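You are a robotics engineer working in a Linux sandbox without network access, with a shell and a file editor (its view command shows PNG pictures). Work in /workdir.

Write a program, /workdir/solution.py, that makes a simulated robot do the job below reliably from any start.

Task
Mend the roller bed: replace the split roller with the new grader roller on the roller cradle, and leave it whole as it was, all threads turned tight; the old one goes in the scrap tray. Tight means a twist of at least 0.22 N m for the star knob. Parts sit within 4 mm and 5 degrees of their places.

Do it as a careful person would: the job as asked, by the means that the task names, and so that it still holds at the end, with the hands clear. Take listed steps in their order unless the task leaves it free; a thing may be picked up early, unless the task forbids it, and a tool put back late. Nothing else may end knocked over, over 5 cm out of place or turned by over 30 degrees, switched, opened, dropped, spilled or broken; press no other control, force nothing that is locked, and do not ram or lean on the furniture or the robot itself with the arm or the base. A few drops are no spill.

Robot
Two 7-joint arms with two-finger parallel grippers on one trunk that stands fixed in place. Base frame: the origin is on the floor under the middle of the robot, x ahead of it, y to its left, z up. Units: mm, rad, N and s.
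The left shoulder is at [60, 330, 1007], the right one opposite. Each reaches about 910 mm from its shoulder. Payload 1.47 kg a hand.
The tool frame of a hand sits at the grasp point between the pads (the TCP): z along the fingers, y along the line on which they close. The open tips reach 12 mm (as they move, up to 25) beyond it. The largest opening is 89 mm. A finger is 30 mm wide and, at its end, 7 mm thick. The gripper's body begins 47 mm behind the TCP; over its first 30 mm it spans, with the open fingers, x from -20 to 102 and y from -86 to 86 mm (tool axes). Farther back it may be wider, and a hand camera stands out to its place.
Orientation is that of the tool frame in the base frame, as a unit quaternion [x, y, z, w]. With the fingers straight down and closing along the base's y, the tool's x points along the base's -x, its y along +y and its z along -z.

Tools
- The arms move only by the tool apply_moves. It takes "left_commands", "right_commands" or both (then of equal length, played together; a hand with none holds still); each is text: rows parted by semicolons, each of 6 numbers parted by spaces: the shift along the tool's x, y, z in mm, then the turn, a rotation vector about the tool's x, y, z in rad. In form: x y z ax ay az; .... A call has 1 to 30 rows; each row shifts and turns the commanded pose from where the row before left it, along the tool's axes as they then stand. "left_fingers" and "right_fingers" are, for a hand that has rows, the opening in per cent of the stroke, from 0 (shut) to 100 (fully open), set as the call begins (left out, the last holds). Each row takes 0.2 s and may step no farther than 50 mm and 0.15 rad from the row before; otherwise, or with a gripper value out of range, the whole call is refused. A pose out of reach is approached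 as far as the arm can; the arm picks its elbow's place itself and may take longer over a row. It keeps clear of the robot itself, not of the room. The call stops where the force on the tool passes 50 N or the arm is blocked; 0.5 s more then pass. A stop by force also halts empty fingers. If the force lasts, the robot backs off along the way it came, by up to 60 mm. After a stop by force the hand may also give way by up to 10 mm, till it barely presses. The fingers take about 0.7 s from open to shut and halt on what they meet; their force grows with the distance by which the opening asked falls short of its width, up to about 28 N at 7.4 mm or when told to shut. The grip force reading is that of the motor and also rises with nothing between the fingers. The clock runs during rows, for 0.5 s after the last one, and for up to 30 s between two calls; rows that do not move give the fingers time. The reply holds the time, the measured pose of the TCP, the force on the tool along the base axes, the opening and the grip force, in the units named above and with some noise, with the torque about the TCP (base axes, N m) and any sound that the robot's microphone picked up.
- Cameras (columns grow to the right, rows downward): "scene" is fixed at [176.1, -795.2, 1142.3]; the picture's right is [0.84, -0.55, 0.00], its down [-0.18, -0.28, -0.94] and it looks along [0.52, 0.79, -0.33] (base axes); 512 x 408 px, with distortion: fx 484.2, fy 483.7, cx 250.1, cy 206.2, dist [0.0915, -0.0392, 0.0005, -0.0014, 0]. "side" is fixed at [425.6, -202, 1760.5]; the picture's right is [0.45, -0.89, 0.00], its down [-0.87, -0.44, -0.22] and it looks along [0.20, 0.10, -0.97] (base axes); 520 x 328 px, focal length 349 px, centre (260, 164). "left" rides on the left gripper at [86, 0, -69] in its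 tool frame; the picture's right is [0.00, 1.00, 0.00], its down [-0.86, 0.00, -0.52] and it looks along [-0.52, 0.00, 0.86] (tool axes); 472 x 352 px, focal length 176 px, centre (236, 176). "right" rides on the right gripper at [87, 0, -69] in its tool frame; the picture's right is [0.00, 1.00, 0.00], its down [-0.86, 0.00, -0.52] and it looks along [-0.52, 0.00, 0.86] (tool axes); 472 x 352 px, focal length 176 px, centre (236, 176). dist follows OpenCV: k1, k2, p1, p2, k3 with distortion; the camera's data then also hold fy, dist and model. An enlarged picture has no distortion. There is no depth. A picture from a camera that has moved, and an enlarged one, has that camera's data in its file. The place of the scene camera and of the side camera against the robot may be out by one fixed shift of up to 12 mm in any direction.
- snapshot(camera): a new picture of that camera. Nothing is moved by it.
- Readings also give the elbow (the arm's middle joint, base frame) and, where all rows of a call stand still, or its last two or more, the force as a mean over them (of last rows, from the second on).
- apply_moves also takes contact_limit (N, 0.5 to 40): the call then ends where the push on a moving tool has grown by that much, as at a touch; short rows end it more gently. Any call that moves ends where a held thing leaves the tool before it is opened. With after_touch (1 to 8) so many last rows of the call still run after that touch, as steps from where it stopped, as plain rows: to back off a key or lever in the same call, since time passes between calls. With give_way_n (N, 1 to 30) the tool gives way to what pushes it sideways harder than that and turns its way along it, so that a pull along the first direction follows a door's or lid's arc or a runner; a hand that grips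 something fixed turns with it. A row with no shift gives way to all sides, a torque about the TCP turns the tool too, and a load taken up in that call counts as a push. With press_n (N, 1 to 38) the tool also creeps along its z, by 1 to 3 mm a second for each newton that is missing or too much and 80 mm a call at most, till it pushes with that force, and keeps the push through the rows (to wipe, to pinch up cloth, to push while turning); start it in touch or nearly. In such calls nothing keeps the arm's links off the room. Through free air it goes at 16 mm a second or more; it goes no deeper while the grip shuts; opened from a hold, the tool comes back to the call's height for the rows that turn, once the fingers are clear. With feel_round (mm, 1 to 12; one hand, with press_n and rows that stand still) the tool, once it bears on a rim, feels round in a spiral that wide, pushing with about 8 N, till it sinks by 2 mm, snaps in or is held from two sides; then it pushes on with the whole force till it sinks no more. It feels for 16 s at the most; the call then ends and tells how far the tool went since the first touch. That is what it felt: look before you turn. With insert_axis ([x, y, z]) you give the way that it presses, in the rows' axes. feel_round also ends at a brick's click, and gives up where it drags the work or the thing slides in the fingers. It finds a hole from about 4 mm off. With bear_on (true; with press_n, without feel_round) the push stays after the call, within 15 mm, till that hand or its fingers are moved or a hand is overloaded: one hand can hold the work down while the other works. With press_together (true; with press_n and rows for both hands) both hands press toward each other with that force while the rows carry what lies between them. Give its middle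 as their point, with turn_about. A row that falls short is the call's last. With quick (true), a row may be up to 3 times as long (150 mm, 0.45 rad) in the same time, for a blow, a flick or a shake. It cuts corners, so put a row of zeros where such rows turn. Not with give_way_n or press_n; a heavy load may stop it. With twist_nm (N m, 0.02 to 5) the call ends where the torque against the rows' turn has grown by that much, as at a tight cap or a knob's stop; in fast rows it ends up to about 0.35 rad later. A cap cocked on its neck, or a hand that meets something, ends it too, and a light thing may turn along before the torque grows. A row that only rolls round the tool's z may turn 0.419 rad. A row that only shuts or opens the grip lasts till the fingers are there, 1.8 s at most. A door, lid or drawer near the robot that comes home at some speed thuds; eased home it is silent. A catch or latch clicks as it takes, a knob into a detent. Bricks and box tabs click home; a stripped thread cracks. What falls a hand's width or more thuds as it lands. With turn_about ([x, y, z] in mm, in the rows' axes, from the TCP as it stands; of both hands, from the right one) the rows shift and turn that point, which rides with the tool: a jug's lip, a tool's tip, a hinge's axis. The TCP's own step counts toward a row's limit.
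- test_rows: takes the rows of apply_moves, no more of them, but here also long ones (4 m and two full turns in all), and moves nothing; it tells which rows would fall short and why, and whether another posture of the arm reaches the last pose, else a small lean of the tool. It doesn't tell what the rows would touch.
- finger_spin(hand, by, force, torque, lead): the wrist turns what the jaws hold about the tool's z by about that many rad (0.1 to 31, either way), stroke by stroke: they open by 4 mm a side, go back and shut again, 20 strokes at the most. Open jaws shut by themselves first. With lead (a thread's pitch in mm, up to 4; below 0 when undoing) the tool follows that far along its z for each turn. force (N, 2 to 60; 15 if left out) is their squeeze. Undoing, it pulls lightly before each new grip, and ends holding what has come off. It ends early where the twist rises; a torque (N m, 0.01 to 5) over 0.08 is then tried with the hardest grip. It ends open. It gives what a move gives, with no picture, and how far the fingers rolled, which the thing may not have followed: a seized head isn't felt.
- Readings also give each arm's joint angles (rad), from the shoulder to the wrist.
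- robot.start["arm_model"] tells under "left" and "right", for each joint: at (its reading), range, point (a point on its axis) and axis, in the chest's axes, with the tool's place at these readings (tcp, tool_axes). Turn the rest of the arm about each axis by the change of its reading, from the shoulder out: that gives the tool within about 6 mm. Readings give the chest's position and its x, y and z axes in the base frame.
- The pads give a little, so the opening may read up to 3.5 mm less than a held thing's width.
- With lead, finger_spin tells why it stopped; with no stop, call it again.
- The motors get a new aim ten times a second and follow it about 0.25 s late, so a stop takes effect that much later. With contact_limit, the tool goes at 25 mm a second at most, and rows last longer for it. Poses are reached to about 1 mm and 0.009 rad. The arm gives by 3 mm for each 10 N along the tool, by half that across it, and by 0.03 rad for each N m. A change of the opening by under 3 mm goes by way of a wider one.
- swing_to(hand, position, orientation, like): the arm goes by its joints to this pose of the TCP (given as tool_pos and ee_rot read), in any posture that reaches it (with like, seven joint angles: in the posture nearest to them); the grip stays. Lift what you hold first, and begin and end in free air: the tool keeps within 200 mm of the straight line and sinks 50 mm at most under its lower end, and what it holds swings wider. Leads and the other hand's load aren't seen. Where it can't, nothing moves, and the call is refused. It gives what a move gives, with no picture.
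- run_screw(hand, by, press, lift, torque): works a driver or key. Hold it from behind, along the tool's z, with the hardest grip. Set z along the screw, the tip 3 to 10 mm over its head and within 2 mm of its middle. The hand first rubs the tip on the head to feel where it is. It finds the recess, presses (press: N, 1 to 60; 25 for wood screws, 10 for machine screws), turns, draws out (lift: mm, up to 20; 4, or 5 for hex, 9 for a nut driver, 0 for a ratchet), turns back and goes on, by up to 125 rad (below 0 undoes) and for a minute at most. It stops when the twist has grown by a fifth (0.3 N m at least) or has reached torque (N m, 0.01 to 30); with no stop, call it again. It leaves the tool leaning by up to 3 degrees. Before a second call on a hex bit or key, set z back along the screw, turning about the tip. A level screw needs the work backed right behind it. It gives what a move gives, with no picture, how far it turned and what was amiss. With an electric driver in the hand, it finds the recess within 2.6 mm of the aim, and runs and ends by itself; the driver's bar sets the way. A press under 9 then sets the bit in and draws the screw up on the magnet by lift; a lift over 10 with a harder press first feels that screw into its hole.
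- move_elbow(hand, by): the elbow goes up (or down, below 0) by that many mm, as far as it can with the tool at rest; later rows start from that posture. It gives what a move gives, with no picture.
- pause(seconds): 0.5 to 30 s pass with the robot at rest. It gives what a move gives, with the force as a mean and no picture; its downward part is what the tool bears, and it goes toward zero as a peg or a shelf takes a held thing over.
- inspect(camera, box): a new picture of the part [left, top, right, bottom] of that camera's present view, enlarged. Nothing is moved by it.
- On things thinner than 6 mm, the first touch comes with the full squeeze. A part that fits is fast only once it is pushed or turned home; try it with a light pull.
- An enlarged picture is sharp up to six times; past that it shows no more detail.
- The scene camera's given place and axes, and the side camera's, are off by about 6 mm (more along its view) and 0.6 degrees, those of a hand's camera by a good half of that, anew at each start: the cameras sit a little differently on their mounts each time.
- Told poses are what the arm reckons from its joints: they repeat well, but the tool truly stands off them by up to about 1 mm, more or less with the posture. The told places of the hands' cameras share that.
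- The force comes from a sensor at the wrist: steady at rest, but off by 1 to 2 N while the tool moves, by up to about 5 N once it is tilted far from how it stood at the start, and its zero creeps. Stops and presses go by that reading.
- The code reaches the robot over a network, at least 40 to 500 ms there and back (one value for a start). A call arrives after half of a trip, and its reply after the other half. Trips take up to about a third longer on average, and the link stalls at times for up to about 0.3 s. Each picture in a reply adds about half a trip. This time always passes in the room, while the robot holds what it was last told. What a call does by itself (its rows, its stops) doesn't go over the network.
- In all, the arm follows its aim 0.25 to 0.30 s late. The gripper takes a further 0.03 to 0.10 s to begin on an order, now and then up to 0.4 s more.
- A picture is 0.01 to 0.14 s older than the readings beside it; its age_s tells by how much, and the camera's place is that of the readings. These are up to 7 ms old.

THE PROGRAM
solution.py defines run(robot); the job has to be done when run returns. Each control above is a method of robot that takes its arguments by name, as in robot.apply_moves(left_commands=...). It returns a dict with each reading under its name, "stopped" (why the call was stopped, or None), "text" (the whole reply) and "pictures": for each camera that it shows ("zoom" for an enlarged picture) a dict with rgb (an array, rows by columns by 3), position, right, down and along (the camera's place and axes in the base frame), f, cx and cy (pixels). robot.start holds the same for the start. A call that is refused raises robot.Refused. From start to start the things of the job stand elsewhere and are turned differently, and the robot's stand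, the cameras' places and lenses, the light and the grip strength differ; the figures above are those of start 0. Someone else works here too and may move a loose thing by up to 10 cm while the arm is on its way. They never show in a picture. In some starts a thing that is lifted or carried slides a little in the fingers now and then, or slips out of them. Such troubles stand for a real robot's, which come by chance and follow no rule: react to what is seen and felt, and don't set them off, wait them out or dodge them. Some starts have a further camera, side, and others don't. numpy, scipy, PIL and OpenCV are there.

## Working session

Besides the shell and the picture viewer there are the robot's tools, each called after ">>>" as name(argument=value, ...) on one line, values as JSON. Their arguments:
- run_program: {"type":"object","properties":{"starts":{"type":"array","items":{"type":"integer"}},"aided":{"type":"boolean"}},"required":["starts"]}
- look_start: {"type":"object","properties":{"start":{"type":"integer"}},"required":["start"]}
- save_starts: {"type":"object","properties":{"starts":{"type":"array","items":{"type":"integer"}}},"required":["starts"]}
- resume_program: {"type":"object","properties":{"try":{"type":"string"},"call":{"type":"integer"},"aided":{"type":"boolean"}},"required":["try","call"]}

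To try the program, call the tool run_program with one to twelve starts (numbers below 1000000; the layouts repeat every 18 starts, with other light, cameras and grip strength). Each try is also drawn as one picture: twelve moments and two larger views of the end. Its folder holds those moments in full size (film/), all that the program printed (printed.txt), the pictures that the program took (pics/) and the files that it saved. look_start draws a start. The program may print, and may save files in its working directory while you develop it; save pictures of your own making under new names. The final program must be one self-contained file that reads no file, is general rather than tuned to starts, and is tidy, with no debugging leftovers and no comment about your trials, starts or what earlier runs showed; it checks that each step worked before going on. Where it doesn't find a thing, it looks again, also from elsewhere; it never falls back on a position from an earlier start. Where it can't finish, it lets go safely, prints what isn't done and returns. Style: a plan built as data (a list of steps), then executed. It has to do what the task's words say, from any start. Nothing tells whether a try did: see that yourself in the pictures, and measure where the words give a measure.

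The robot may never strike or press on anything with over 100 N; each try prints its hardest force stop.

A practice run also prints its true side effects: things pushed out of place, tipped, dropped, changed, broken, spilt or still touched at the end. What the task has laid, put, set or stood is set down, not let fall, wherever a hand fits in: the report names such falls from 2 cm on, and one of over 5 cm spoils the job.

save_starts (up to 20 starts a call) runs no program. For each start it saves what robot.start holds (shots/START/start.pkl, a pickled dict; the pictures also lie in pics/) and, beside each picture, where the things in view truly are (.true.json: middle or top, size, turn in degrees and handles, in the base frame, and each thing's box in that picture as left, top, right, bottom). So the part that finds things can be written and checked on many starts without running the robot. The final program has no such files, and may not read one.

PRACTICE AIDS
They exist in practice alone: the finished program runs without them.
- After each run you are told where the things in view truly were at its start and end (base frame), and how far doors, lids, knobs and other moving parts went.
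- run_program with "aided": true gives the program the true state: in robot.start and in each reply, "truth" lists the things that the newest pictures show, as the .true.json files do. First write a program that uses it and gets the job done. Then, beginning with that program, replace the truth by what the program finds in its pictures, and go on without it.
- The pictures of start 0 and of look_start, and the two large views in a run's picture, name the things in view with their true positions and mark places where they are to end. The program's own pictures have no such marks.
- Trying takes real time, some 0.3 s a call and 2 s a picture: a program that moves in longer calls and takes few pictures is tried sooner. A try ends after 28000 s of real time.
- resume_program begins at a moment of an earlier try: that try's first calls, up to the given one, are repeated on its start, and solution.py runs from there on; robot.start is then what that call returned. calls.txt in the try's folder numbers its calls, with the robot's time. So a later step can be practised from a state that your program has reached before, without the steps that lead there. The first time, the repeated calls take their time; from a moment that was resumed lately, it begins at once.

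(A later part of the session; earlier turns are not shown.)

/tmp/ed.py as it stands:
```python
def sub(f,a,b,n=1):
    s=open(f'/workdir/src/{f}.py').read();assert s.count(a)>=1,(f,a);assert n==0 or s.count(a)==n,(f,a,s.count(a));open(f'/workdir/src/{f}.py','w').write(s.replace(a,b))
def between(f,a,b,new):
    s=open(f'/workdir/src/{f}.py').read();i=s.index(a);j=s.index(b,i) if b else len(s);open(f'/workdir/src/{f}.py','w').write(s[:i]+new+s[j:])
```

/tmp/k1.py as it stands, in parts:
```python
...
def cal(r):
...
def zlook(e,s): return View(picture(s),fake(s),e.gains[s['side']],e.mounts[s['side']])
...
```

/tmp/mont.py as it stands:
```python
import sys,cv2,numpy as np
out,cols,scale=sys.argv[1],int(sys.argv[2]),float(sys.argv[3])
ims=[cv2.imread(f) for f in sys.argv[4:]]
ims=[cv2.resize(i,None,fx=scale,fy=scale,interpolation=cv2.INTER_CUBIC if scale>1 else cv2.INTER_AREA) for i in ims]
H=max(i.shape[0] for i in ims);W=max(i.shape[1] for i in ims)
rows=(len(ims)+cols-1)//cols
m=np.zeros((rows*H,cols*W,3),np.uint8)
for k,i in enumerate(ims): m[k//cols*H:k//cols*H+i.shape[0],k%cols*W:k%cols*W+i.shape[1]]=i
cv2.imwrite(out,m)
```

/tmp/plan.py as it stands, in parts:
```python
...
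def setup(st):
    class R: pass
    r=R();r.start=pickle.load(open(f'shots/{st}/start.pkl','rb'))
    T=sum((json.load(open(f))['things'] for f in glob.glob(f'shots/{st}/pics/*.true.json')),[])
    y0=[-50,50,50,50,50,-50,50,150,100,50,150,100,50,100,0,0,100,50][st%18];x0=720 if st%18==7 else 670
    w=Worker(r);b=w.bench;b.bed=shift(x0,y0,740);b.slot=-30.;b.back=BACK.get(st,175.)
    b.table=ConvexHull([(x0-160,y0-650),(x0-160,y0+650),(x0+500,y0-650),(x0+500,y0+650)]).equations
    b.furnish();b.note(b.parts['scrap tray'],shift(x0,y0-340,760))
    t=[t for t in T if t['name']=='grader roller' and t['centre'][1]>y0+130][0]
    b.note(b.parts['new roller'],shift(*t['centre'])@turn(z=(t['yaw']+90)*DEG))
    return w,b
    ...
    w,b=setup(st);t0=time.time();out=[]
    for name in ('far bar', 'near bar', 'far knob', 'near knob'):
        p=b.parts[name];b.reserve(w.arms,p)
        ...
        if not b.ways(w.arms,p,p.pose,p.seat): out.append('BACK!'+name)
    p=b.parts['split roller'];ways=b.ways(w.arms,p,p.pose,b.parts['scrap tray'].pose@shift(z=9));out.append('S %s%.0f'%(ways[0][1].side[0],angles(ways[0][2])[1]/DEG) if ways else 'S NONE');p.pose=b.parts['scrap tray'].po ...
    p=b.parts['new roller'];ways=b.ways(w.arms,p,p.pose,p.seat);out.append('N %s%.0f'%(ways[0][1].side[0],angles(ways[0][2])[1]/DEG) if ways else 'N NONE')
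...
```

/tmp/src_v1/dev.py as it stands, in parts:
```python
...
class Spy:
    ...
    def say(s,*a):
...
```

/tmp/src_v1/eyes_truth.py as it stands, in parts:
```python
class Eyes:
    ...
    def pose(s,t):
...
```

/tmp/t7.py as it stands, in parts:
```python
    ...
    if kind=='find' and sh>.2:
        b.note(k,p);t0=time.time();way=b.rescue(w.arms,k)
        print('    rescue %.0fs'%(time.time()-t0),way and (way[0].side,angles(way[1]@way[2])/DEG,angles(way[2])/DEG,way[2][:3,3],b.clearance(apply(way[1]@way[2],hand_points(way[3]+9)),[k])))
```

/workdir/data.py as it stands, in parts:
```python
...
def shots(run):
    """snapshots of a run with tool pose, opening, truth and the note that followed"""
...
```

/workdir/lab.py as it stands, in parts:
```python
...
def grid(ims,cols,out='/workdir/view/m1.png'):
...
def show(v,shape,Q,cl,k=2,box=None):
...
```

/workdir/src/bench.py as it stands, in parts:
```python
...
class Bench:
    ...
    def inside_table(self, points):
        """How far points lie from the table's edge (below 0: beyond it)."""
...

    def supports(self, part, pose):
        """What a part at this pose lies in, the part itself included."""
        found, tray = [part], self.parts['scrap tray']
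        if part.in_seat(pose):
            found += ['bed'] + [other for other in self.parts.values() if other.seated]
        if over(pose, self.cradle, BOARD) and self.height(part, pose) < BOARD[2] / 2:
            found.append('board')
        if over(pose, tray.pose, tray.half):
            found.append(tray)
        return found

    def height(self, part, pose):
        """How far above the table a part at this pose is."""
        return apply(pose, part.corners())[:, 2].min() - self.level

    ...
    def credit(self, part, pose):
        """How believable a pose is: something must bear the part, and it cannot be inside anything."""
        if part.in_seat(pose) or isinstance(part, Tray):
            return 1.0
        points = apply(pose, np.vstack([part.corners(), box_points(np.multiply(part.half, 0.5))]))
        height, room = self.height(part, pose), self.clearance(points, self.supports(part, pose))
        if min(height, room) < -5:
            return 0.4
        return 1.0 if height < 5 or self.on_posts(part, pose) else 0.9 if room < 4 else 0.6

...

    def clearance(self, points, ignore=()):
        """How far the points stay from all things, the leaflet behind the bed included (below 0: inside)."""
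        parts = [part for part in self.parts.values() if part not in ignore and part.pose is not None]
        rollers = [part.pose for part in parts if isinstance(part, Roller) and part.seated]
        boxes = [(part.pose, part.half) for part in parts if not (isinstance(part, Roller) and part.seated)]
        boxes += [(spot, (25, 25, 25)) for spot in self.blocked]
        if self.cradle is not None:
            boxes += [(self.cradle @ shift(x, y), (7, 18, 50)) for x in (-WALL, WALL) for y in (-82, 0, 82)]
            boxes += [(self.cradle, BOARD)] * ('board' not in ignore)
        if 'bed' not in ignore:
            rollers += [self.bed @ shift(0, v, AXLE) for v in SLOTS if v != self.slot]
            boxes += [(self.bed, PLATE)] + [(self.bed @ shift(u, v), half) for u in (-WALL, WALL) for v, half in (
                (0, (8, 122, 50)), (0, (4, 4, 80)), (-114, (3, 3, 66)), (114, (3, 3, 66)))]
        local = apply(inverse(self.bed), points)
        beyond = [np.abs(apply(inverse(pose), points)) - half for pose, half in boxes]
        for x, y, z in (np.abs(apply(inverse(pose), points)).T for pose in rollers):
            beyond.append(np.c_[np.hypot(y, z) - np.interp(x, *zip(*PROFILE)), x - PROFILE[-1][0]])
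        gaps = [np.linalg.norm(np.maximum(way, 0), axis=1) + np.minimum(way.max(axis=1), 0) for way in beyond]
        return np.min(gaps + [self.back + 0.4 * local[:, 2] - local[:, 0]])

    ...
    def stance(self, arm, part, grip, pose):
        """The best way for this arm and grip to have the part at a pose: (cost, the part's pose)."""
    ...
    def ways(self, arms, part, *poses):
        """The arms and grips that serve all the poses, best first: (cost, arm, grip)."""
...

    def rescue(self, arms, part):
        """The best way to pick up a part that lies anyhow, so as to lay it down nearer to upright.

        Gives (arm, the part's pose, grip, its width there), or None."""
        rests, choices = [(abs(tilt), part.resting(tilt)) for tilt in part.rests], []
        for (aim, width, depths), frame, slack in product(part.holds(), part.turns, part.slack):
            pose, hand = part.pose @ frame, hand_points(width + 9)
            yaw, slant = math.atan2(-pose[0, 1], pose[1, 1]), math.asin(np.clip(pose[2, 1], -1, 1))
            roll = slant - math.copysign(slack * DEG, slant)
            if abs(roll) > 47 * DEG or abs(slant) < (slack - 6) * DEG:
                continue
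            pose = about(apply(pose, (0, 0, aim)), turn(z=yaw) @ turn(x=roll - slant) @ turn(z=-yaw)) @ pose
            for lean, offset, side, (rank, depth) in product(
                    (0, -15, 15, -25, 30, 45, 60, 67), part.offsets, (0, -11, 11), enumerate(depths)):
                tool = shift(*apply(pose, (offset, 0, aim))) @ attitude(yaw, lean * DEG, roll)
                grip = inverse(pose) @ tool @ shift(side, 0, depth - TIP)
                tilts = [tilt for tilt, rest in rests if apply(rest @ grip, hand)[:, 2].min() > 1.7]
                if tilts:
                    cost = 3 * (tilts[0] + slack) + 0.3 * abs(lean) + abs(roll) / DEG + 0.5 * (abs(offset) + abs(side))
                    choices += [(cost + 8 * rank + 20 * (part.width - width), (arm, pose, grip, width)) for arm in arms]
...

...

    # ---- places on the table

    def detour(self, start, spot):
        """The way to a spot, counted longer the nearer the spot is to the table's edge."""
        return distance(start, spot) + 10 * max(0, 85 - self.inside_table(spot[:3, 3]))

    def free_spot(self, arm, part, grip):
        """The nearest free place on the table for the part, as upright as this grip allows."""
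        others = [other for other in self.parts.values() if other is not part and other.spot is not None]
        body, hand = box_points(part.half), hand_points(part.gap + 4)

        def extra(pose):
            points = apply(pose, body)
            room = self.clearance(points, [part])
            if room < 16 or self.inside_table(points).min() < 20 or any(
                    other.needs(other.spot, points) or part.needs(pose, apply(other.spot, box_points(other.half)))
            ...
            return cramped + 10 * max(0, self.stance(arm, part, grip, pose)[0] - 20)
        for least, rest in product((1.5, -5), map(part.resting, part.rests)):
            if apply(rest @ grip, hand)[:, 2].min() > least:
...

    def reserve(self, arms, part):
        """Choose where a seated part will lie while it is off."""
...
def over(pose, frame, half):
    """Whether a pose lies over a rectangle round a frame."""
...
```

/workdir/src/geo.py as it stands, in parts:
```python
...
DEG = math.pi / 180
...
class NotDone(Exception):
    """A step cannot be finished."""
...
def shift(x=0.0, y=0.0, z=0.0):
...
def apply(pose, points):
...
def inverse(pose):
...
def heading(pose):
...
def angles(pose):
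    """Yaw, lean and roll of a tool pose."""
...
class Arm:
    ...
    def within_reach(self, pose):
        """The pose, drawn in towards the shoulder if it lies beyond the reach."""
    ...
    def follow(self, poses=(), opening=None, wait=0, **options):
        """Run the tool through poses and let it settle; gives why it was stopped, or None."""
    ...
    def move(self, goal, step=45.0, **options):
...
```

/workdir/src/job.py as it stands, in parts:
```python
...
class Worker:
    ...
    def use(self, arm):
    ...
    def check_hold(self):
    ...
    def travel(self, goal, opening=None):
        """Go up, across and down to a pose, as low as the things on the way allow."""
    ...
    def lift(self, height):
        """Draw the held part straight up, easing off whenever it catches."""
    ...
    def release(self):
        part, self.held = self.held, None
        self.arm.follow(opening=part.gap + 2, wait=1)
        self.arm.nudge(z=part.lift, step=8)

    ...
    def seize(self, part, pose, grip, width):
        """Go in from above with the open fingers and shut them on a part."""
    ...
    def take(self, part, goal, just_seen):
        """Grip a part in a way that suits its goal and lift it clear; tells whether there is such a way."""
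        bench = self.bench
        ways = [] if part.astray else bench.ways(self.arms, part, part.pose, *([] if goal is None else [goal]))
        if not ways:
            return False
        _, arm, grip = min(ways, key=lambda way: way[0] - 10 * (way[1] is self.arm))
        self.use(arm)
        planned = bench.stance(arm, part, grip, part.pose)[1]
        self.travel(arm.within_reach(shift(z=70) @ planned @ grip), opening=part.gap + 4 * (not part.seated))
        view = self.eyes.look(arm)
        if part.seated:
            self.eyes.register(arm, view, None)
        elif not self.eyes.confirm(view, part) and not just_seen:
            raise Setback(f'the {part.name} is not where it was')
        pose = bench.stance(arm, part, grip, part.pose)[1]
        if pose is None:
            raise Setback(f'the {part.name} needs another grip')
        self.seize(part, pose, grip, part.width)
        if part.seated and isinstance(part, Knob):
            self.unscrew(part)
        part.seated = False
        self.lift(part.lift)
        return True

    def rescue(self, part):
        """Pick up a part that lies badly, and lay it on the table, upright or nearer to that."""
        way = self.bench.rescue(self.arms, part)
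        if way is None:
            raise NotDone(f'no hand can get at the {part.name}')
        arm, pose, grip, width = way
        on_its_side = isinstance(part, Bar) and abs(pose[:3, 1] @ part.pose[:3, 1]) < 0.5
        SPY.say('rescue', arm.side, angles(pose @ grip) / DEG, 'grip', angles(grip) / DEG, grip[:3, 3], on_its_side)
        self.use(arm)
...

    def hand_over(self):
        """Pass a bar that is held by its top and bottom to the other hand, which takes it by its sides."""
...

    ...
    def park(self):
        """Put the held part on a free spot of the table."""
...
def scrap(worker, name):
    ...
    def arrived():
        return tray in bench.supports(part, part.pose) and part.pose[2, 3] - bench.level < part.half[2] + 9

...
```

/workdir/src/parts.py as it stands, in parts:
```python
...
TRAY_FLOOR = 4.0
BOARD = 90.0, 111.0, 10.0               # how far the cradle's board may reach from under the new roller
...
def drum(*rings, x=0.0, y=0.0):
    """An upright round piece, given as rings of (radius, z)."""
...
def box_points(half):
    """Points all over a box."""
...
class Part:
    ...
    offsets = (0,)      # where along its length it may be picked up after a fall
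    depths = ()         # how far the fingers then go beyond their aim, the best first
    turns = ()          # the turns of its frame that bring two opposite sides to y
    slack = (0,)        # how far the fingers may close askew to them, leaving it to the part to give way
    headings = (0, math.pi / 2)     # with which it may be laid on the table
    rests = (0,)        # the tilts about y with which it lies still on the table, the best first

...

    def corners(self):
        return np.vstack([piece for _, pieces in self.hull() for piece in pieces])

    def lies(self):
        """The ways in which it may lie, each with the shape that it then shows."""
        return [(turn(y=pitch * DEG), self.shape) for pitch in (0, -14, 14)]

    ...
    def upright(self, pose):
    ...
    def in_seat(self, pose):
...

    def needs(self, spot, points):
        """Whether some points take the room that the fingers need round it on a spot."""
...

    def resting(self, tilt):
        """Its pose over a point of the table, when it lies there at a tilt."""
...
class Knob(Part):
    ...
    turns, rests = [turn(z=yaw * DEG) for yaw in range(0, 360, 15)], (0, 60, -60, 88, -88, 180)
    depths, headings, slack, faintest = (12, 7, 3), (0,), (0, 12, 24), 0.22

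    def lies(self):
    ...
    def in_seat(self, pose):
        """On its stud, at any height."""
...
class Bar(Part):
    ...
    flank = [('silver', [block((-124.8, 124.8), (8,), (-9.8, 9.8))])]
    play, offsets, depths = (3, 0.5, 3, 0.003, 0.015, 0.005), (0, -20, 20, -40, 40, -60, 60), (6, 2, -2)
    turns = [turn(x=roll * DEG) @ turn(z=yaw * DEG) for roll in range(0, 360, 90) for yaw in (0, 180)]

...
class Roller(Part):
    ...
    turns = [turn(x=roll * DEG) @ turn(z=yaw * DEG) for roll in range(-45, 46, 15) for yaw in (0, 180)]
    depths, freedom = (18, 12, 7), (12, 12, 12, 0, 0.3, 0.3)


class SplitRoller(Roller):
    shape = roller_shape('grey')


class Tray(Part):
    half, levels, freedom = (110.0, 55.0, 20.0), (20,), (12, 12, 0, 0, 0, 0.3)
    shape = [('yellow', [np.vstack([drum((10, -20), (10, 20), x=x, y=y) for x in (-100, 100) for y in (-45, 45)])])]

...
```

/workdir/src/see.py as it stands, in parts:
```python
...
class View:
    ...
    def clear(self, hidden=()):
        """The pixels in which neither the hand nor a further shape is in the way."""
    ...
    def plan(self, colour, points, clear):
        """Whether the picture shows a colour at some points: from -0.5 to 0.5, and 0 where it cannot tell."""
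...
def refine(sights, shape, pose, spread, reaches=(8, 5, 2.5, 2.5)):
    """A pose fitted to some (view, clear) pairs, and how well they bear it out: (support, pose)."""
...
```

```bash
cd /workdir && python - <<'E'
from data import *
import os
f=[]
for r,a,b,name in (('runs/018_start13',292,305,'keeper bar'),('runs/018_start16',434,450,'star knob')):
    for s in shots(r):
        if a<s['n']<b:
            print(s['n'],[(t['centre'],t['yaw'],t['tilt']) for t in s['truth'] if t['name']==name],s['says']);
    f+=[s['file'] for s in shots(r) if a<s['n']<b][:2]
os.system('python /tmp/mont.py view/m1.png 2 1.4 '+' '.join(f))
E
grep -h -B3 -A3 '"tight False' runs/018_*/log.jsonl | cut -c1-330; grep -h 'find scrap tray 1\|left 3.0\|left 2\.' runs/018_*/log.jsonl | cut -c1-110
```

```text
293 [([659.0, -128.0, 750.0], 180.0, 0), ([749.0, -80.0, 750.0], 0.0, 0)] ['confirm far bar 0.85 [749.34, -79.45, 750.34] 0.03']
300 [([659.0, -128.0, 750.0], 180.0, 0), ([702.0, -96.0, 750.0], 0.0, 0)] ['find far bar 1 0.68 [701.41, -95.99, 752.98] [-0.02, 0.01, 1.0] 0.52']
303 [([659.0, -128.0, 750.0], 180.0, 0), ([702.0, -96.0, 750.0], 0.0, 0)] []
435 [([606.0, -332.0, 752.0], 91.0, 0), ([748.0, 100.0, 822.0], 9.0, 0)] ['confirm near knob 0.76 [605.77, -333.24, 752.69] -48.8']
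444 [([567.0, -405.0, 752.0], 91.0, 0), ([748.0, 100.0, 822.0], 9.0, 0)] ['find near knob 1 0.73 [568.35, -408.2, 751.68] [-0.29, 0.5, 0.82] 103.86']
447 [([567.0, -405.0, 752.0], 91.0, 0), ([748.0, 100.0, 822.0], 9.0, 0)] []
448 [([567.0, -405.0, 752.0], 91.0, 0), ([748.0, 100.0, 822.0], 9.0, 0)] []
{"n": 453, "call": "apply_moves", "args": {"left_commands": 2}, "t": 935.5, "side": "left", "tool_pos": [743.9, -0.7, 841.6], "ee_rot": [0.972, 0.164, 0.167, -0.03], "force": [-0.3, -0.3, 0.2], "moment": [0.04, -0.05, -0.01], "opening": 46.4, "finger_force": 0.1, "joint angles": [0.616, 1.073, -0.216, 0.855, -0.086, 1.002, 0.904
{"n": 454, "call": "apply_moves", "args": {"left_fingers": 0.0, "left_commands": 1}, "t": 937.3, "side": "left", "tool_pos": [744.2, -1.1, 842.1], "ee_rot": [0.971, 0.166, 0.171, -0.033], "force": [1.3, -0.4, 0.0], "moment": [-0.15, -0.1, -0.38], "opening": 35.5, "finger_force": 27.3, "joint angles": [0.62, 1.077, -0.222, 0.85, 
{"n": 455, "call": "apply_moves", "args": {"twist_nm": 0.33, "left_commands": 12}, "t": 941.3, "side": "left", "tool_pos": [743.9, 0.6, 841.9], "ee_rot": [0.984, -0.039, 0.176, 0.007], "force": [-1.0, -0.9, 0.9], "moment": [0.01, -0.03, 0.76], "opening": 35.5, "finger_force": 28.0, "joint angles": [0.527, 0.942, -0.082, 1.105, -
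{"say": "tight False [0.01, -0.03, 0.76]", "n": 455, "t": 941.3}
{"n": 456, "call": "apply_moves", "args": {"quick": true, "left_fingers": 51.8018018018018, "left_commands": 4}, "t": 943.2, "side": "left", "tool_pos": [743.1, -0.9, 842.6], "ee_rot": [0.972, 0.157, 0.173, -0.031], "force": [-0.3, -0.3, 0.1], "moment": [0.05, -0.04, -0.01], "opening": 46.0, "finger_force": 0.1, "joint angles": 
{"n": 457, "call": "apply_moves", "args": {"left_commands": 2}, "t": 944.5, "side": "left", "tool_pos": [744.2, -0.9, 840.3], "ee_rot": [0.971, 0.166, 0.169, -0.029], "force": [-0.1, -0.3, 0.2], "moment": [0.06, -0.02, -0.02], "opening": 46.0, "finger_force": 0.1, "joint angles": [0.618, 1.07, -0.22, 0.869, -0.086, 0.988, 0.911]
{"n": 458, "call": "apply_moves", "args": {"left_fingers": 0.0, "left_commands": 1}, "t": 945.9, "side": "left", "tool_pos": [744.2, -1.2, 840.5], "ee_rot": [0.971, 0.166, 0.169, -0.029], "force": [0.4, -2.2, 0.2], "moment": [0.64, 0.08, 0.0], "opening": 35.5, "finger_force": 27.7, "joint angles": [0.618, 1.07, -0.22, 0.867, -0.
{"say": "find scrap tray 1 0.79 [670.87, -239.85, 760.14] [0.0, 0.0, 1.0] 0.35", "n": 48, "t": 106.0}
{"say": "find scrap tray 1 0.76 [669.05, -239.81, 760.14] [0.0, 0.0, 1.0] 0.44", "n": 255, "t": 574.0}
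{"say": "find scrap tray 1 0.74 [666.92, -339.65, 760.11] [0.0, 0.0, 1.0] 0.03", "n": 46, "t": 99.4}
{"say": "find scrap tray 1 0.85 [669.9, -339.79, 760.11] [0.0, 0.0, 1.0] 0.04", "n": 269, "t": 564.5}
{"say": "find scrap tray 1 0.65 [669.93, -240.63, 760.3] [0.0, 0.0, 1.0] 0.2", "n": 47, "t": 86.1}
{"say": "find scrap tray 1 0.87 [669.68, -240.32, 760.3] [0.0, 0.0, 1.0] 0.11", "n": 255, "t": 479.5}
{"say": "find scrap tray 1 0.69 [673.58, -290.0, 759.6] [0.0, 0.0, 1.0] 0.21", "n": 46, "t": 92.3}
{"say": "find scrap tray 1 0.74 [673.57, -290.04, 759.6] [0.0, 0.0, 1.0] 0.0", "n": 58, "t": 108.9}
{"say": "find scrap tray 1 0.52 [671.04, -291.42, 759.6] [0.0, 0.0, 1.0] 0.0", "n": 61, "t": 113.0}
{"say": "find scrap tray 1 0.51 [669.75, -287.22, 759.6] [0.0, 0.0, 1.0] -0.12", "n": 65, "t": 119.6}
{"say": "find scrap tray 1 0.75 [670.81, -293.22, 759.6] [0.0, 0.0, 1.0] -0.18", "n": 68, "t": 123.9}
{"say": "find scrap tray 1 0.05 [497.84, 380.05, 759.6] [0.0, 0.0, 1.0] 141.17", "n": 73, "t": 132.9}
{"say": "find scrap tray 1 0.03 [528.55, 540.58, 759.6] [0.0, 0.0, 1.0] 149.84", "n": 76, "t": 137.0}
{"say": "find scrap tray 1 0.03 [501.51, 401.96, 759.6] [0.0, 0.0, 1.0] 29.73", "n": 79, "t": 141.2}
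{"say": "find scrap tray 1 0.9 [670.21, -289.15, 759.6] [0.0, 0.0, 1.0] 0.06", "n": 282, "t": 556.1}
{"say": "insert near bar 0 0 left 3.05 [-2.5, -0.2, 7.1]", "n": 356, "t": 686.1}
{"say": "find scrap tray 1 0.71 [671.85, -291.04, 760.49] [0.0, 0.0, 1.0] -0.06", "n": 47, "t": 92.6}
{"say": "find scrap tray 1 0.82 [669.14, -291.39, 760.49] [0.0, 0.0, 1.0] -0.03", "n": 254, "t": 510.8}
{"say": "find scrap tray 1 0.7 [672.42, -288.93, 759.4] [0.0, 0.0, 1.0] 0.26", "n": 47, "t": 90.8}
{"say": "find scrap tray 1 0.81 [669.4, -288.76, 759.4] [0.0, 0.0, 1.0] 0.19", "n": 255, "t": 490.0}
{"say": "find scrap tray 1 0.71 [672.12, -240.33, 759.16] [0.0, 0.0, 1.0] 0.22", "n": 48, "t": 103.5}
{"say": "find scrap tray 1 0.88 [668.67, -240.29, 759.16] [0.0, 0.0, 1.0] 0.03", "n": 243, "t": 549.0}
{"say": "find scrap tray 1 0.71 [673.1, -289.91, 759.82] [0.0, 0.0, 1.0] 0.05", "n": 47, "t": 90.1}
{"say": "find scrap tray 1 0.86 [670.03, -290.14, 759.82] [0.0, 0.0, 1.0] -0.03", "n": 260, "t": 503.5}
```

View /workdir/view/m1.png

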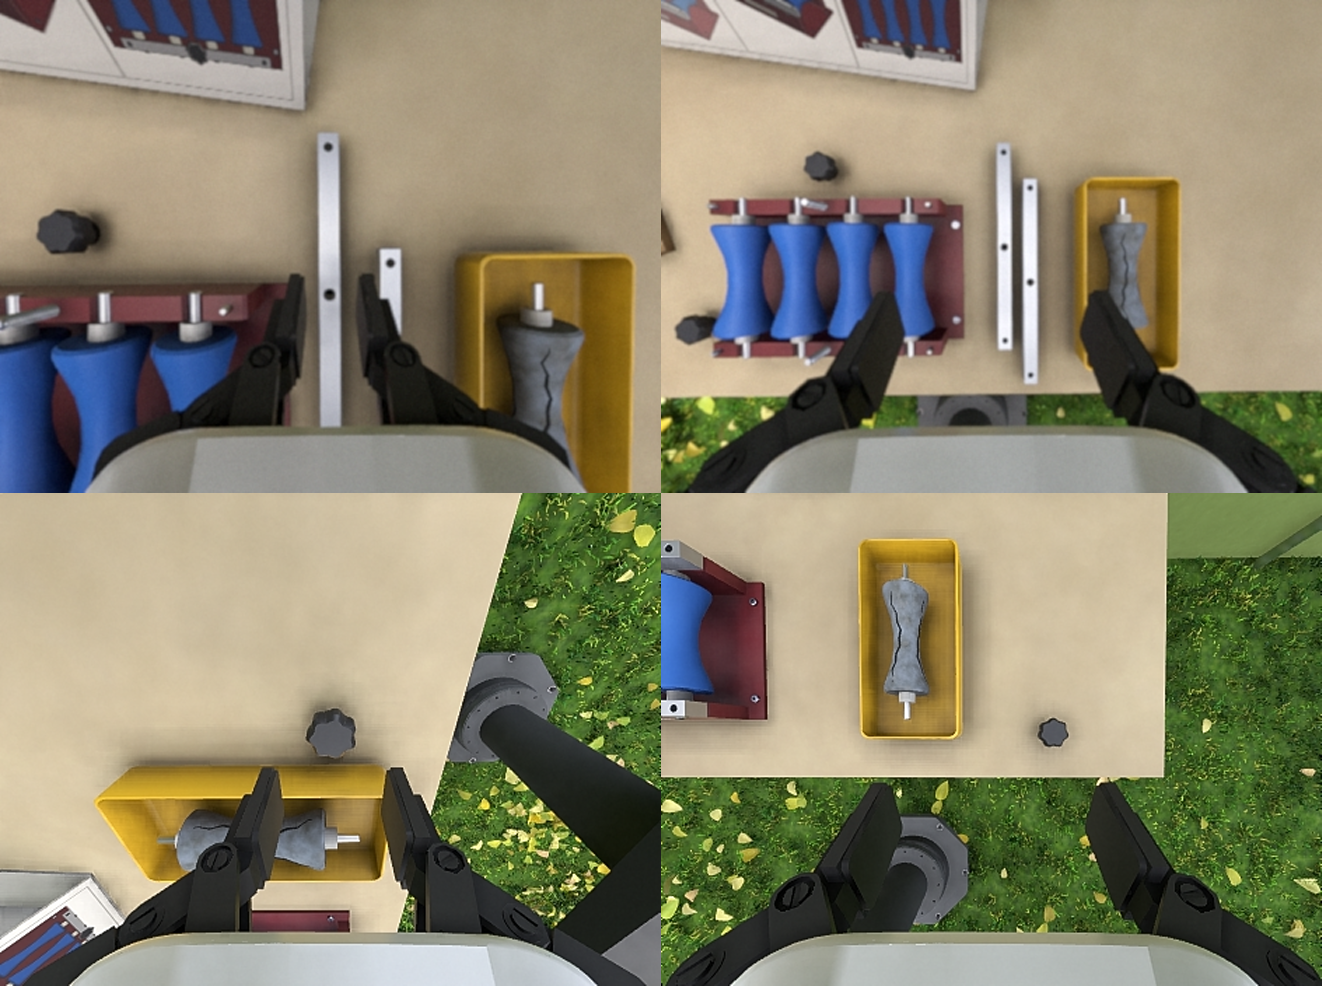

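```bash
cd /workdir && cat > /tmp/tr.py <<'E'
exec(open('/tmp/k1.py').read().split("if __name__")[0])
D=[]
for r in sorted(glob.glob('runs/018*'))[:5]:
    S,e=cal(r);y0=round(e.bench.bed[1,3]/50)*50
    for i,s in enumerate(S):
        if s['says'] and s['says'][0].startswith('find scrap tray 3'):
            D.append(([(v,v.clear()) for v in (zlook(e,q) for q in S[i-3:i+1])],shift(670,y0-340,760)));break
def shape(p):
    a,b,c,d,r,h=p
    return [('yellow',[np.vstack([drum((r,z),x=sx*(X-r),y=sy*(Y-r)) for X,Y,z in((a,b,h),(c,d,-20)) for sx in(-1,1) for sy in(-1,1)])])]
def sc(p): return np.mean([refine(si,shape(p),P,(3,3,0,0,0,.02),(4,2.5))[0] for si,P in D])
p=np.array([110,55,110,55,10,20.]);s=sc(p);print(s)
for step in(2,2,1,.5):
    for k in range(6):
        for d in(step,-step):
            while True:
                q=p.copy();q[k]+=d;t=sc(q)
                if t>s: p,s=q,t
                else: break
    print(p,s)
grid([show(v,shape(p),D[0][1],c,2) for v,c in D[0][0]],2)
E
python /tmp/tr.py
```

```text
0.6331655910784115
[108.  55. 108.  53.  10.  18.] 0.8056912161755625
[108.  55. 108.  53.   8.  18.] 0.809037575178366
[108.  55. 108.  53.   8.  18.] 0.809037575178366
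[108.5  55.  108.5  53.    8.5  17.5] 0.8157123205079106
```

```bash
cd /workdir && cat > /tmp/mc.py <<'E'
exec(open('/tmp/plan.py').read().split("if __name__")[0])
rng=np.random.default_rng(0);import collections;tot=collections.Counter()
for st in map(int,sys.argv[1:]):
    w,b=setup(st);out=[]
    N=('far bar', 'near bar', 'far knob', 'near knob')
    for name in N: b.reserve(w.arms,b.parts[name])
    for name in N: p=b.parts[name];p.pose=p.spot;p.seated=False
    p=b.parts['split roller'];p.pose=b.parts['scrap tray'].pose@shift(z=9);p.seated=False
    p=b.parts['new roller'];p.pose=p.seat;p.seated=True
    for name in N:
        p=b.parts[name];c=collections.Counter();bad=[]
        while sum(c.values())<16:
            a=rng.uniform(0,7);d=rng.uniform(30,100);pose=shift(d*math.cos(a),d*math.sin(a))@p.spot;pts=apply(pose,box_points(p.half))
            if b.clearance(pts,[p])<3 or b.inside_table(pts).min()<0: continue
            p.pose=pose
            k='take' if b.ways(w.arms,p,p.pose,p.seat) else 'rescue' if b.rescue(w.arms,p) else 'none'
            c[k]+=1;tot[name[-3:],k]+=1
            if k=='none': bad.append(np.round(apply(inverse(b.bed),pose[:3,3])[:2]).astype(int).tolist())
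        q=apply(inverse(b.bed),p.spot[:3,3])
        out.append('%s(%.0f,%.0f,%.0f) %d/%d/%d %s'%(name[0]+name[-3],q[0],q[1],heading(p.spot)/DEG,c['take'],c['rescue'],c['none'],str(bad[:2]).replace(' ','') if bad else ''))
        p.pose=p.seat;p.seated=True
    print(st,' | '.join(out),flush=True)
print(tot)
E
(timeout 550 python /tmp/mc.py 0 1 4 7 > /tmp/a.txt &  timeout 550 python /tmp/mc.py 8 10 14 16 > /tmp/b.txt; wait); cat /tmp/a.txt /tmp/b.txt
```

```text
0 fb(26,-180,0) 5/2/9 [[-10,-252],[25,-255]] | nb(-13,-228,0) 12/4/0  | fn(-65,192,0) 16/0/0  | nn(-65,264,0) 16/0/0 
1 fb(39,-180,0) 10/2/4 [[34,-256],[41,-256]] | nb(-13,-228,0) 15/0/1 [[-15,-273]] | fn(-52,192,0) 16/0/0  | nn(-65,264,0) 16/0/0 
4 fb(39,-180,0) 3/5/8 [[43,-264],[-34,-203]] | nb(-13,-228,0) 14/1/1 [[24,-273]] | fn(130,144,0) 13/3/0  | nn(-65,372,0) 16/0/0 
7 fb(65,-180,0) 7/8/1 [[162,-157]] | nb(-13,432,0) 16/0/0  | fn(130,168,0) 14/2/0  | nn(-78,-240,0) 16/0/0 
Counter({('nob', 'take'): 123, ('bar', 'take'): 82, ('bar', 'none'): 24, ('bar', 'rescue'): 22, ('nob', 'rescue'): 5})
8 fb(78,-180,0) 9/3/4 [[42,-252],[34,-206]] | nb(-13,-228,0) 15/1/0  | fn(-78,204,0) 16/0/0  | nn(-78,276,0) 16/0/0 
10 fb(0,-180,0) 11/3/2 [[12,-273],[-1,-263]] | nb(-65,444,90) 16/0/0  | fn(130,12,0) 15/1/0  | nn(-65,180,0) 16/0/0 
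14 fb(65,-180,0) 9/5/2 [[52,-208],[-19,-209]] | nb(-13,-228,0) 15/0/1 [[46,-264]] | fn(130,180,0) 14/2/0  | nn(91,252,0) 16/0/0 
16 fb(26,-180,0) 4/5/7 [[12,-208],[3,-266]] | nb(-13,-228,0) 15/0/1 [[18,-273]] | fn(130,144,0) 13/3/0  | nn(-65,-432,0) 16/0/0 
Counter({('nob', 'take'): 122, ('bar', 'take'): 94, ('bar', 'none'): 17, ('bar', 'rescue'): 17, ('nob', 'rescue'): 6})
```

View /workdir/view/m1.png

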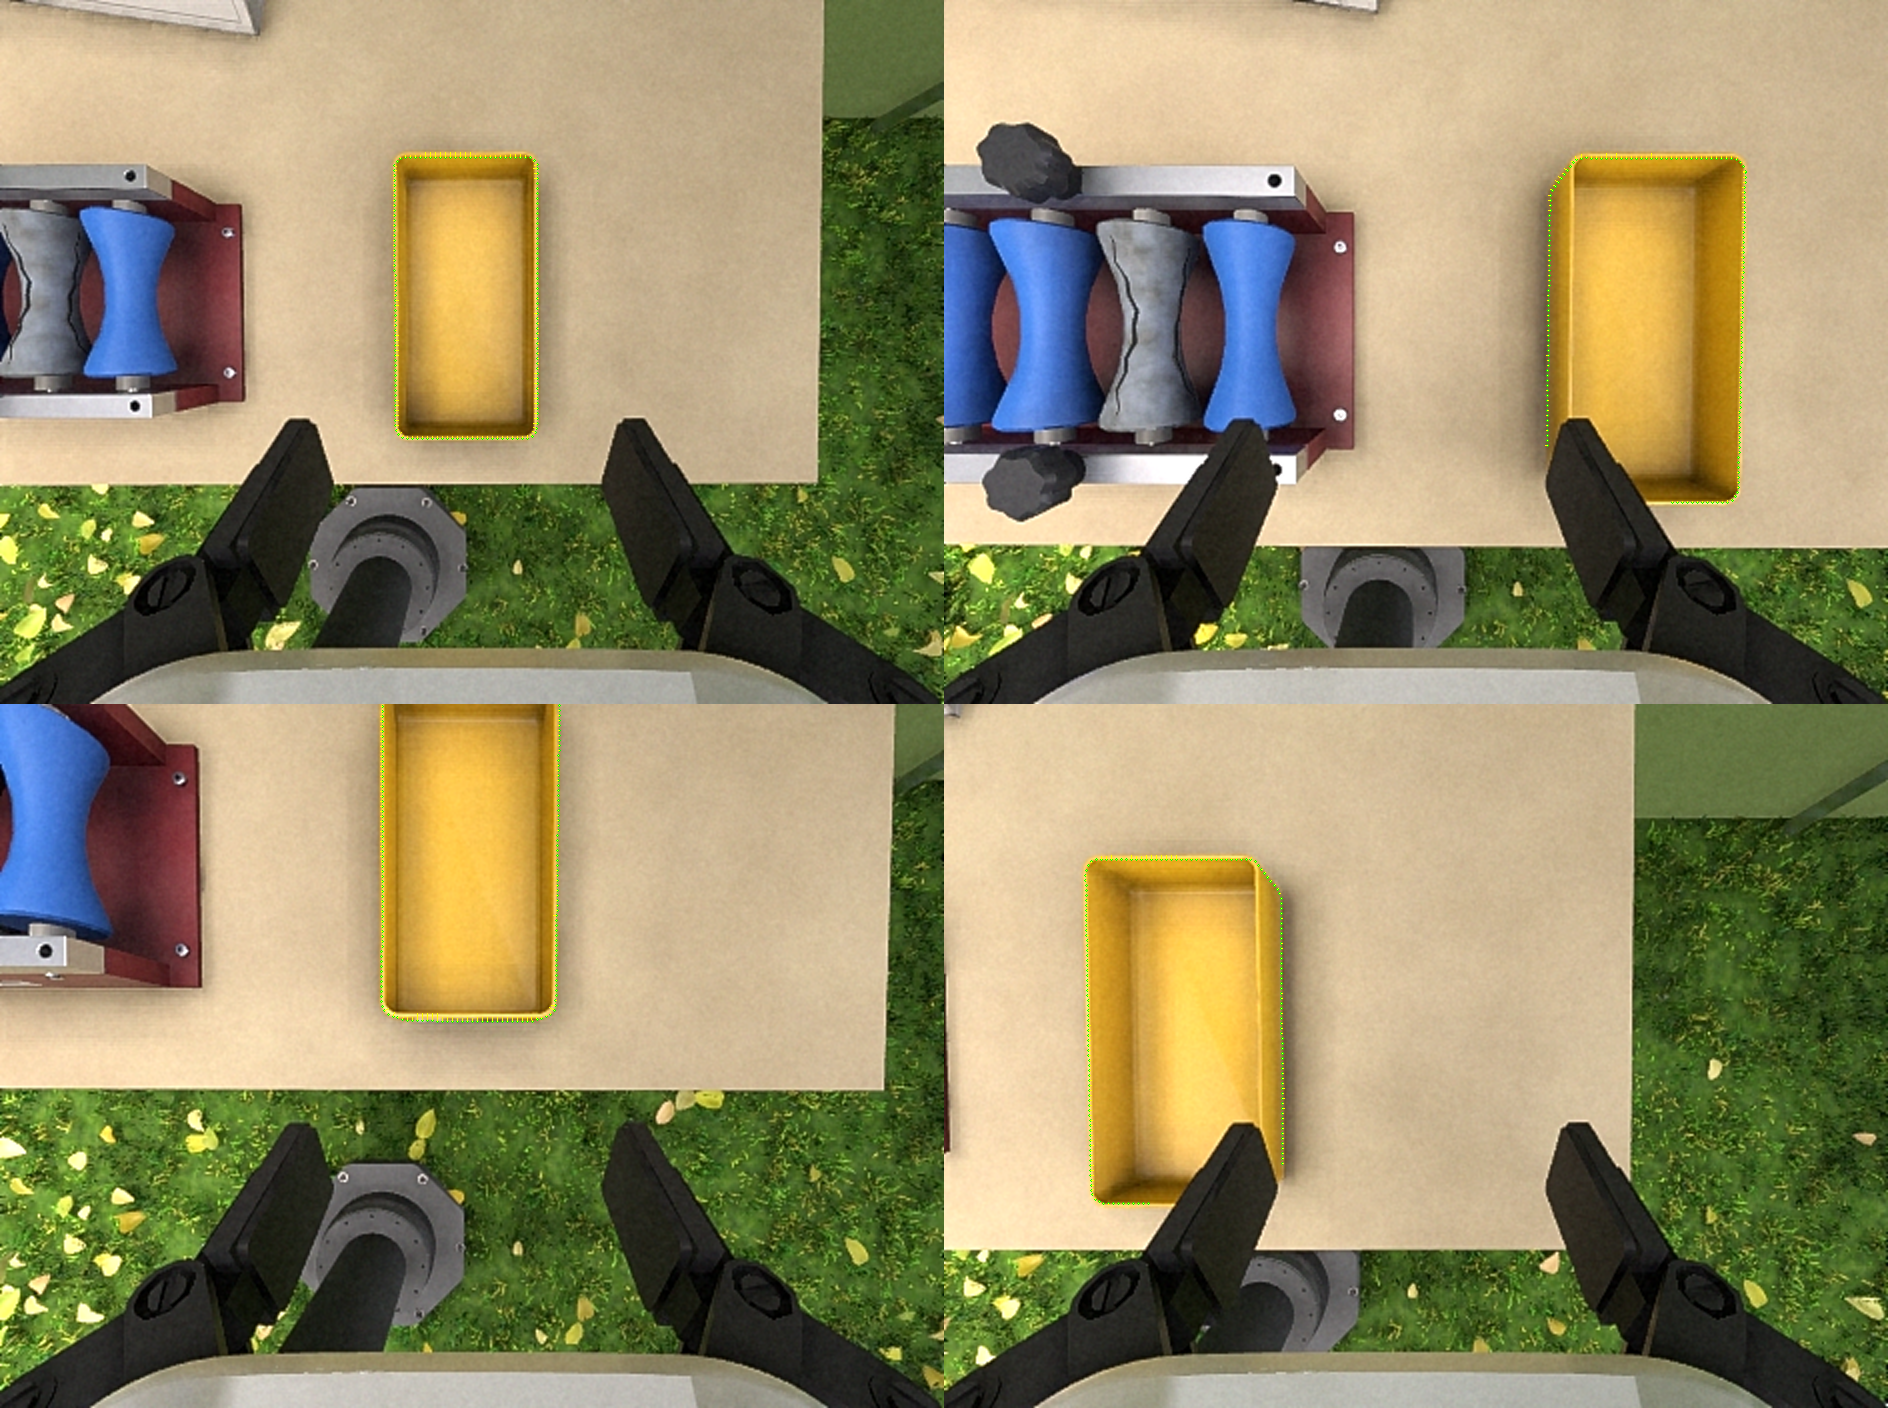

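```bash
cd /workdir && python - <<'E'
exec(open('/tmp/ed.py').read())
between('parts',"    shape = [('yellow'","    def lies(self):\n        return [(np.eye(4)",'''    shape = [('yellow', [np.vstack([drum((8.5, z), x=x, y=side * y)
                                    for x in (-100, 100) for side in (-1, 1) for y, z in ((44.5, -20), (46.5, 17.5))])])]

    def boxes(self):
        sides = [((x, 0, 0), (2, 55, 20)) for x in (-108, 108)] + [((0, y, 0), (110, 2, 20)) for y in (-53, 53)]
        return [(self.pose @ shift(*middle), half) for middle, half in sides + [((0, 0, -20), (110, 55, TRAY_FLOOR))]]

''')
between('parts','    def needs(','    def resting(','')
sub('parts','''    def corners(self):''','''    def boxes(self):
        """The room that it takes: (pose, half the size) of each box."""
        return [(self.pose, self.half)]

    def corners(self):''')
sub('parts','''    depths, freedom = (18, 12, 7), (12, 12, 12, 0, 0.3, 0.3)
''','''    depths, freedom = (18, 12, 7), (12, 12, 12, 0, 0.3, 0.3)

    def boxes(self):
        """Its axle; the body is reckoned from its profile."""
        return [(self.pose, (68, 9, 9)), (self.pose, (88, 4, 4))]
''')
sub('parts',"(0, -20, 20, -40, 40, -60, 60), (6, 2, -2)","(0, -20, 20, -40, 40, -60, 60), (6, 2, -2)\n    ends = (-80, 80, -100, 100, -115, 115, -124, 124, -131, 131)")
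sub('parts',"    depths = () ","    ends = ()           # where it may be taken to be slid along the table\n    depths = () ")
between('bench','    def supports(','    def height(','''    def surroundings(self, part, pose):
        """What a part at this pose is set into, the part itself included."""
        if part.in_seat(pose):
            return [part, 'bed'] + [other for other in self.parts.values() if other.seated]
        return [part] + ['board'] * (over(pose, self.cradle, BOARD) and self.height(part, pose) < BOARD[2] / 2)

    def in_tray(self, pose):
        tray = self.parts['scrap tray']
        return over(pose, tray.pose, tray.half)

''')
sub('bench','self.supports(','self.surroundings(',0)
sub('bench','''        supports, height = self.surroundings(part, pose), pose[2, 3] - self.level
        lying = part.half[2] + TRAY_FLOOR * (self.parts['scrap tray'] in supports[1:])
''','''        height, lying = pose[2, 3] - self.level, part.half[2] + TRAY_FLOOR * self.in_tray(pose)
''')
sub('bench',"return 1.0 if height < 5 or self.on_posts","return 1.0 if height < 5 or self.on_posts")
sub('bench','''        rollers = [part.pose for part in parts if isinstance(part, Roller) and part.seated]
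        boxes = [(part.pose, part.half) for part in parts if not (isinstance(part, Roller) and part.seated)]
        boxes += [(spot, (25, 25, 25)) for spot in self.blocked]
''','''        rollers = [part.pose for part in parts if isinstance(part, Roller)]
        boxes = [box for part in parts for box in part.boxes()] + [(spot, (25, 25, 25)) for spot in self.blocked]
        boxes += [(part.spot, part.half) for part in reserved]
''')
sub('bench','def clearance(self, points, ignore=()):','def clearance(self, points, ignore=(), reserved=()):')
between('bench','            room = self.clearance(points, [part])\n','        for least, rest in','''            room = self.clearance(points, [part], others)
            if room < 20 or self.inside_table(points).min() < 20:
                return math.inf
            wanted = part.room if part.upright(pose) else 70
            return 10 * max(0, wanted - room) + 10 * max(0, self.stance(arm, part, grip, pose)[0] - 20)
''')
sub('parts',"    headings = (0, math.pi / 2) ","    room = 45.0         # that it should have round it on the table\n    headings = (0, math.pi / 2) ")
sub('parts',"    depths, headings, slack, faintest = (12, 7, 3), (0,), (0, 12, 24), 0.22","    depths, headings, slack, faintest, room = (12, 7, 3), (0,), (0, 12, 24), 0.22, 30")
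sub('bench','def rescue(self, arms, part):','def rescue(self, arms, part, offsets):')
sub('bench','60, 67), part.offsets, ','60, 67), offsets, ')
sub('bench','''    # ---- places on the table
''','''    # ---- places on the table

    def way_out(self, part):
        """The short slide along the table that gives a hemmed-in part the most room."""
        body = apply(part.pose, box_points(part.half))

        def room(slide):
            gaps = [self.clearance(body + share * slide, self.surroundings(part, part.pose)) for share in (0.3, 0.6, 1)]
            return min(gaps) + gaps[-1] + min(self.inside_table(body + slide).min() - 10, 0)
        return max((length * np.array([math.cos(way), math.sin(way), 0])
                    for length in (15, 30, 45) for way in np.arange(0, 360, 15) * DEG), key=room)
''')
between('job','        way = self.bench.rescue(','    def hand_over(','''        bench = self.bench
        way = bench.rescue(self.arms, part, part.offsets)
        hemmed_in = way is None and bench.height(part, part.pose) < 3
        if hemmed_in:
            way = bench.rescue(self.arms, part, part.ends)
        if way is None:
            raise NotDone(f'no hand can get at the {part.name}')
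        arm, pose, grip, width = way
        on_its_side = isinstance(part, Bar) and abs(pose[:3, 1] @ part.pose[:3, 1]) < 0.5
        SPY.say('rescue', arm.side, angles(pose @ grip) / DEG, 'grip', angles(grip) / DEG, grip[:3, 3], on_its_side, hemmed_in)
        self.use(arm)
        self.travel(arm.within_reach(shift(z=50) @ pose @ grip), opening=width + 9)
        self.seize(part, pose, grip, width)
        part.seated = False
        if hemmed_in:
            return self.slide_out()
        self.lift(part.lift)
        if on_its_side:
            self.hand_over()
        self.park()

    def slide_out(self):
        """Draw a bar that is held by its end away from its neighbour, without lifting it."""
        arm, part = self.arm, self.held
        slide = self.bench.way_out(part)
        SPY.say('slide', slide)
        arm.move(arm.within_reach(shift(*slide) @ arm.pose), step=4, contact_limit=12)
        self.check_hold()
        self.release()

''')
sub('job',"""        self.arm.follow(opening=part.gap + 2, wait=1)
""","""        self.arm.follow(opening=part.gap + 2, wait=1)
""")
sub('job',"return tray in bench.supports(part, part.pose) and","return bench.in_tray(part.pose) and")
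E
sed -i 's/b.rescue(w.arms,p) else/b.rescue(w.arms,p,p.offsets) else "slide" if b.rescue(w.arms,p,p.ends) else/; s/%d\/%d\/%d %s/%d\/%d\/%d\/%d %s/; s/c\[.rescue.\],/c["rescue"],c["slide"],/' /tmp/mc.py; sed -i 's/b.rescue(w.arms,k)/b.rescue(w.arms,k,k.offsets)/' /tmp/t7.py
(timeout 570 python /tmp/mc.py 0 1 4 7 > /tmp/a.txt &  timeout 570 python /tmp/mc.py 8 10 14 16 > /tmp/b.txt; wait); cat /tmp/a.txt /tmp/b.txt
```

```text
0 fb(0,-204,0) 16/0/0/0  | nb(-78,324,90) 12/4/0/0  | fn(130,-156,0) 16/0/0/0  | nn(-13,432,0) 16/0/0/0 
1 fb(26,-204,0) 15/0/1/0  | nb(-78,312,90) 15/1/0/0  | fn(26,360,0) 16/0/0/0  | nn(91,372,0) 16/0/0/0 
4 fb(13,-204,0) 12/2/2/0  | nb(-13,-456,0) 15/0/1/0  | fn(130,156,0) 16/0/0/0  | nn(-78,372,0) 16/0/0/0 
7 fb(52,-204,0) 14/2/0/0  | nb(-13,444,0) 16/0/0/0  | fn(104,192,0) 16/0/0/0  | nn(-65,504,0) 16/0/0/0 
Counter({('nob', 'take'): 128, ('bar', 'take'): 115, ('bar', 'rescue'): 9, ('bar', 'slide'): 4})
8 fb(65,-204,0) 14/1/1/0  | nb(-13,384,0) 16/0/0/0  | fn(-78,312,0) 16/0/0/0  | nn(-78,252,0) 16/0/0/0 
10 fb(-13,-204,0) 15/1/0/0  | nb(-65,492,90) 16/0/0/0  | fn(130,12,0) 14/2/0/0  | nn(-78,192,0) 16/0/0/0 
14 fb(52,-204,0) 15/1/0/0  | nb(-13,384,0) 15/1/0/0  | fn(130,-156,0) 15/1/0/0  | nn(104,276,0) 16/0/0/0 
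16 fb(0,-204,0) 13/1/2/0  | nb(-13,-456,0) 15/0/1/0  | fn(130,144,0) 12/4/0/0  | nn(-65,456,0) 16/0/0/0 
Counter({('nob', 'take'): 121, ('bar', 'take'): 119, ('nob', 'rescue'): 7, ('bar', 'rescue'): 5, ('bar', 'slide'): 4})
```

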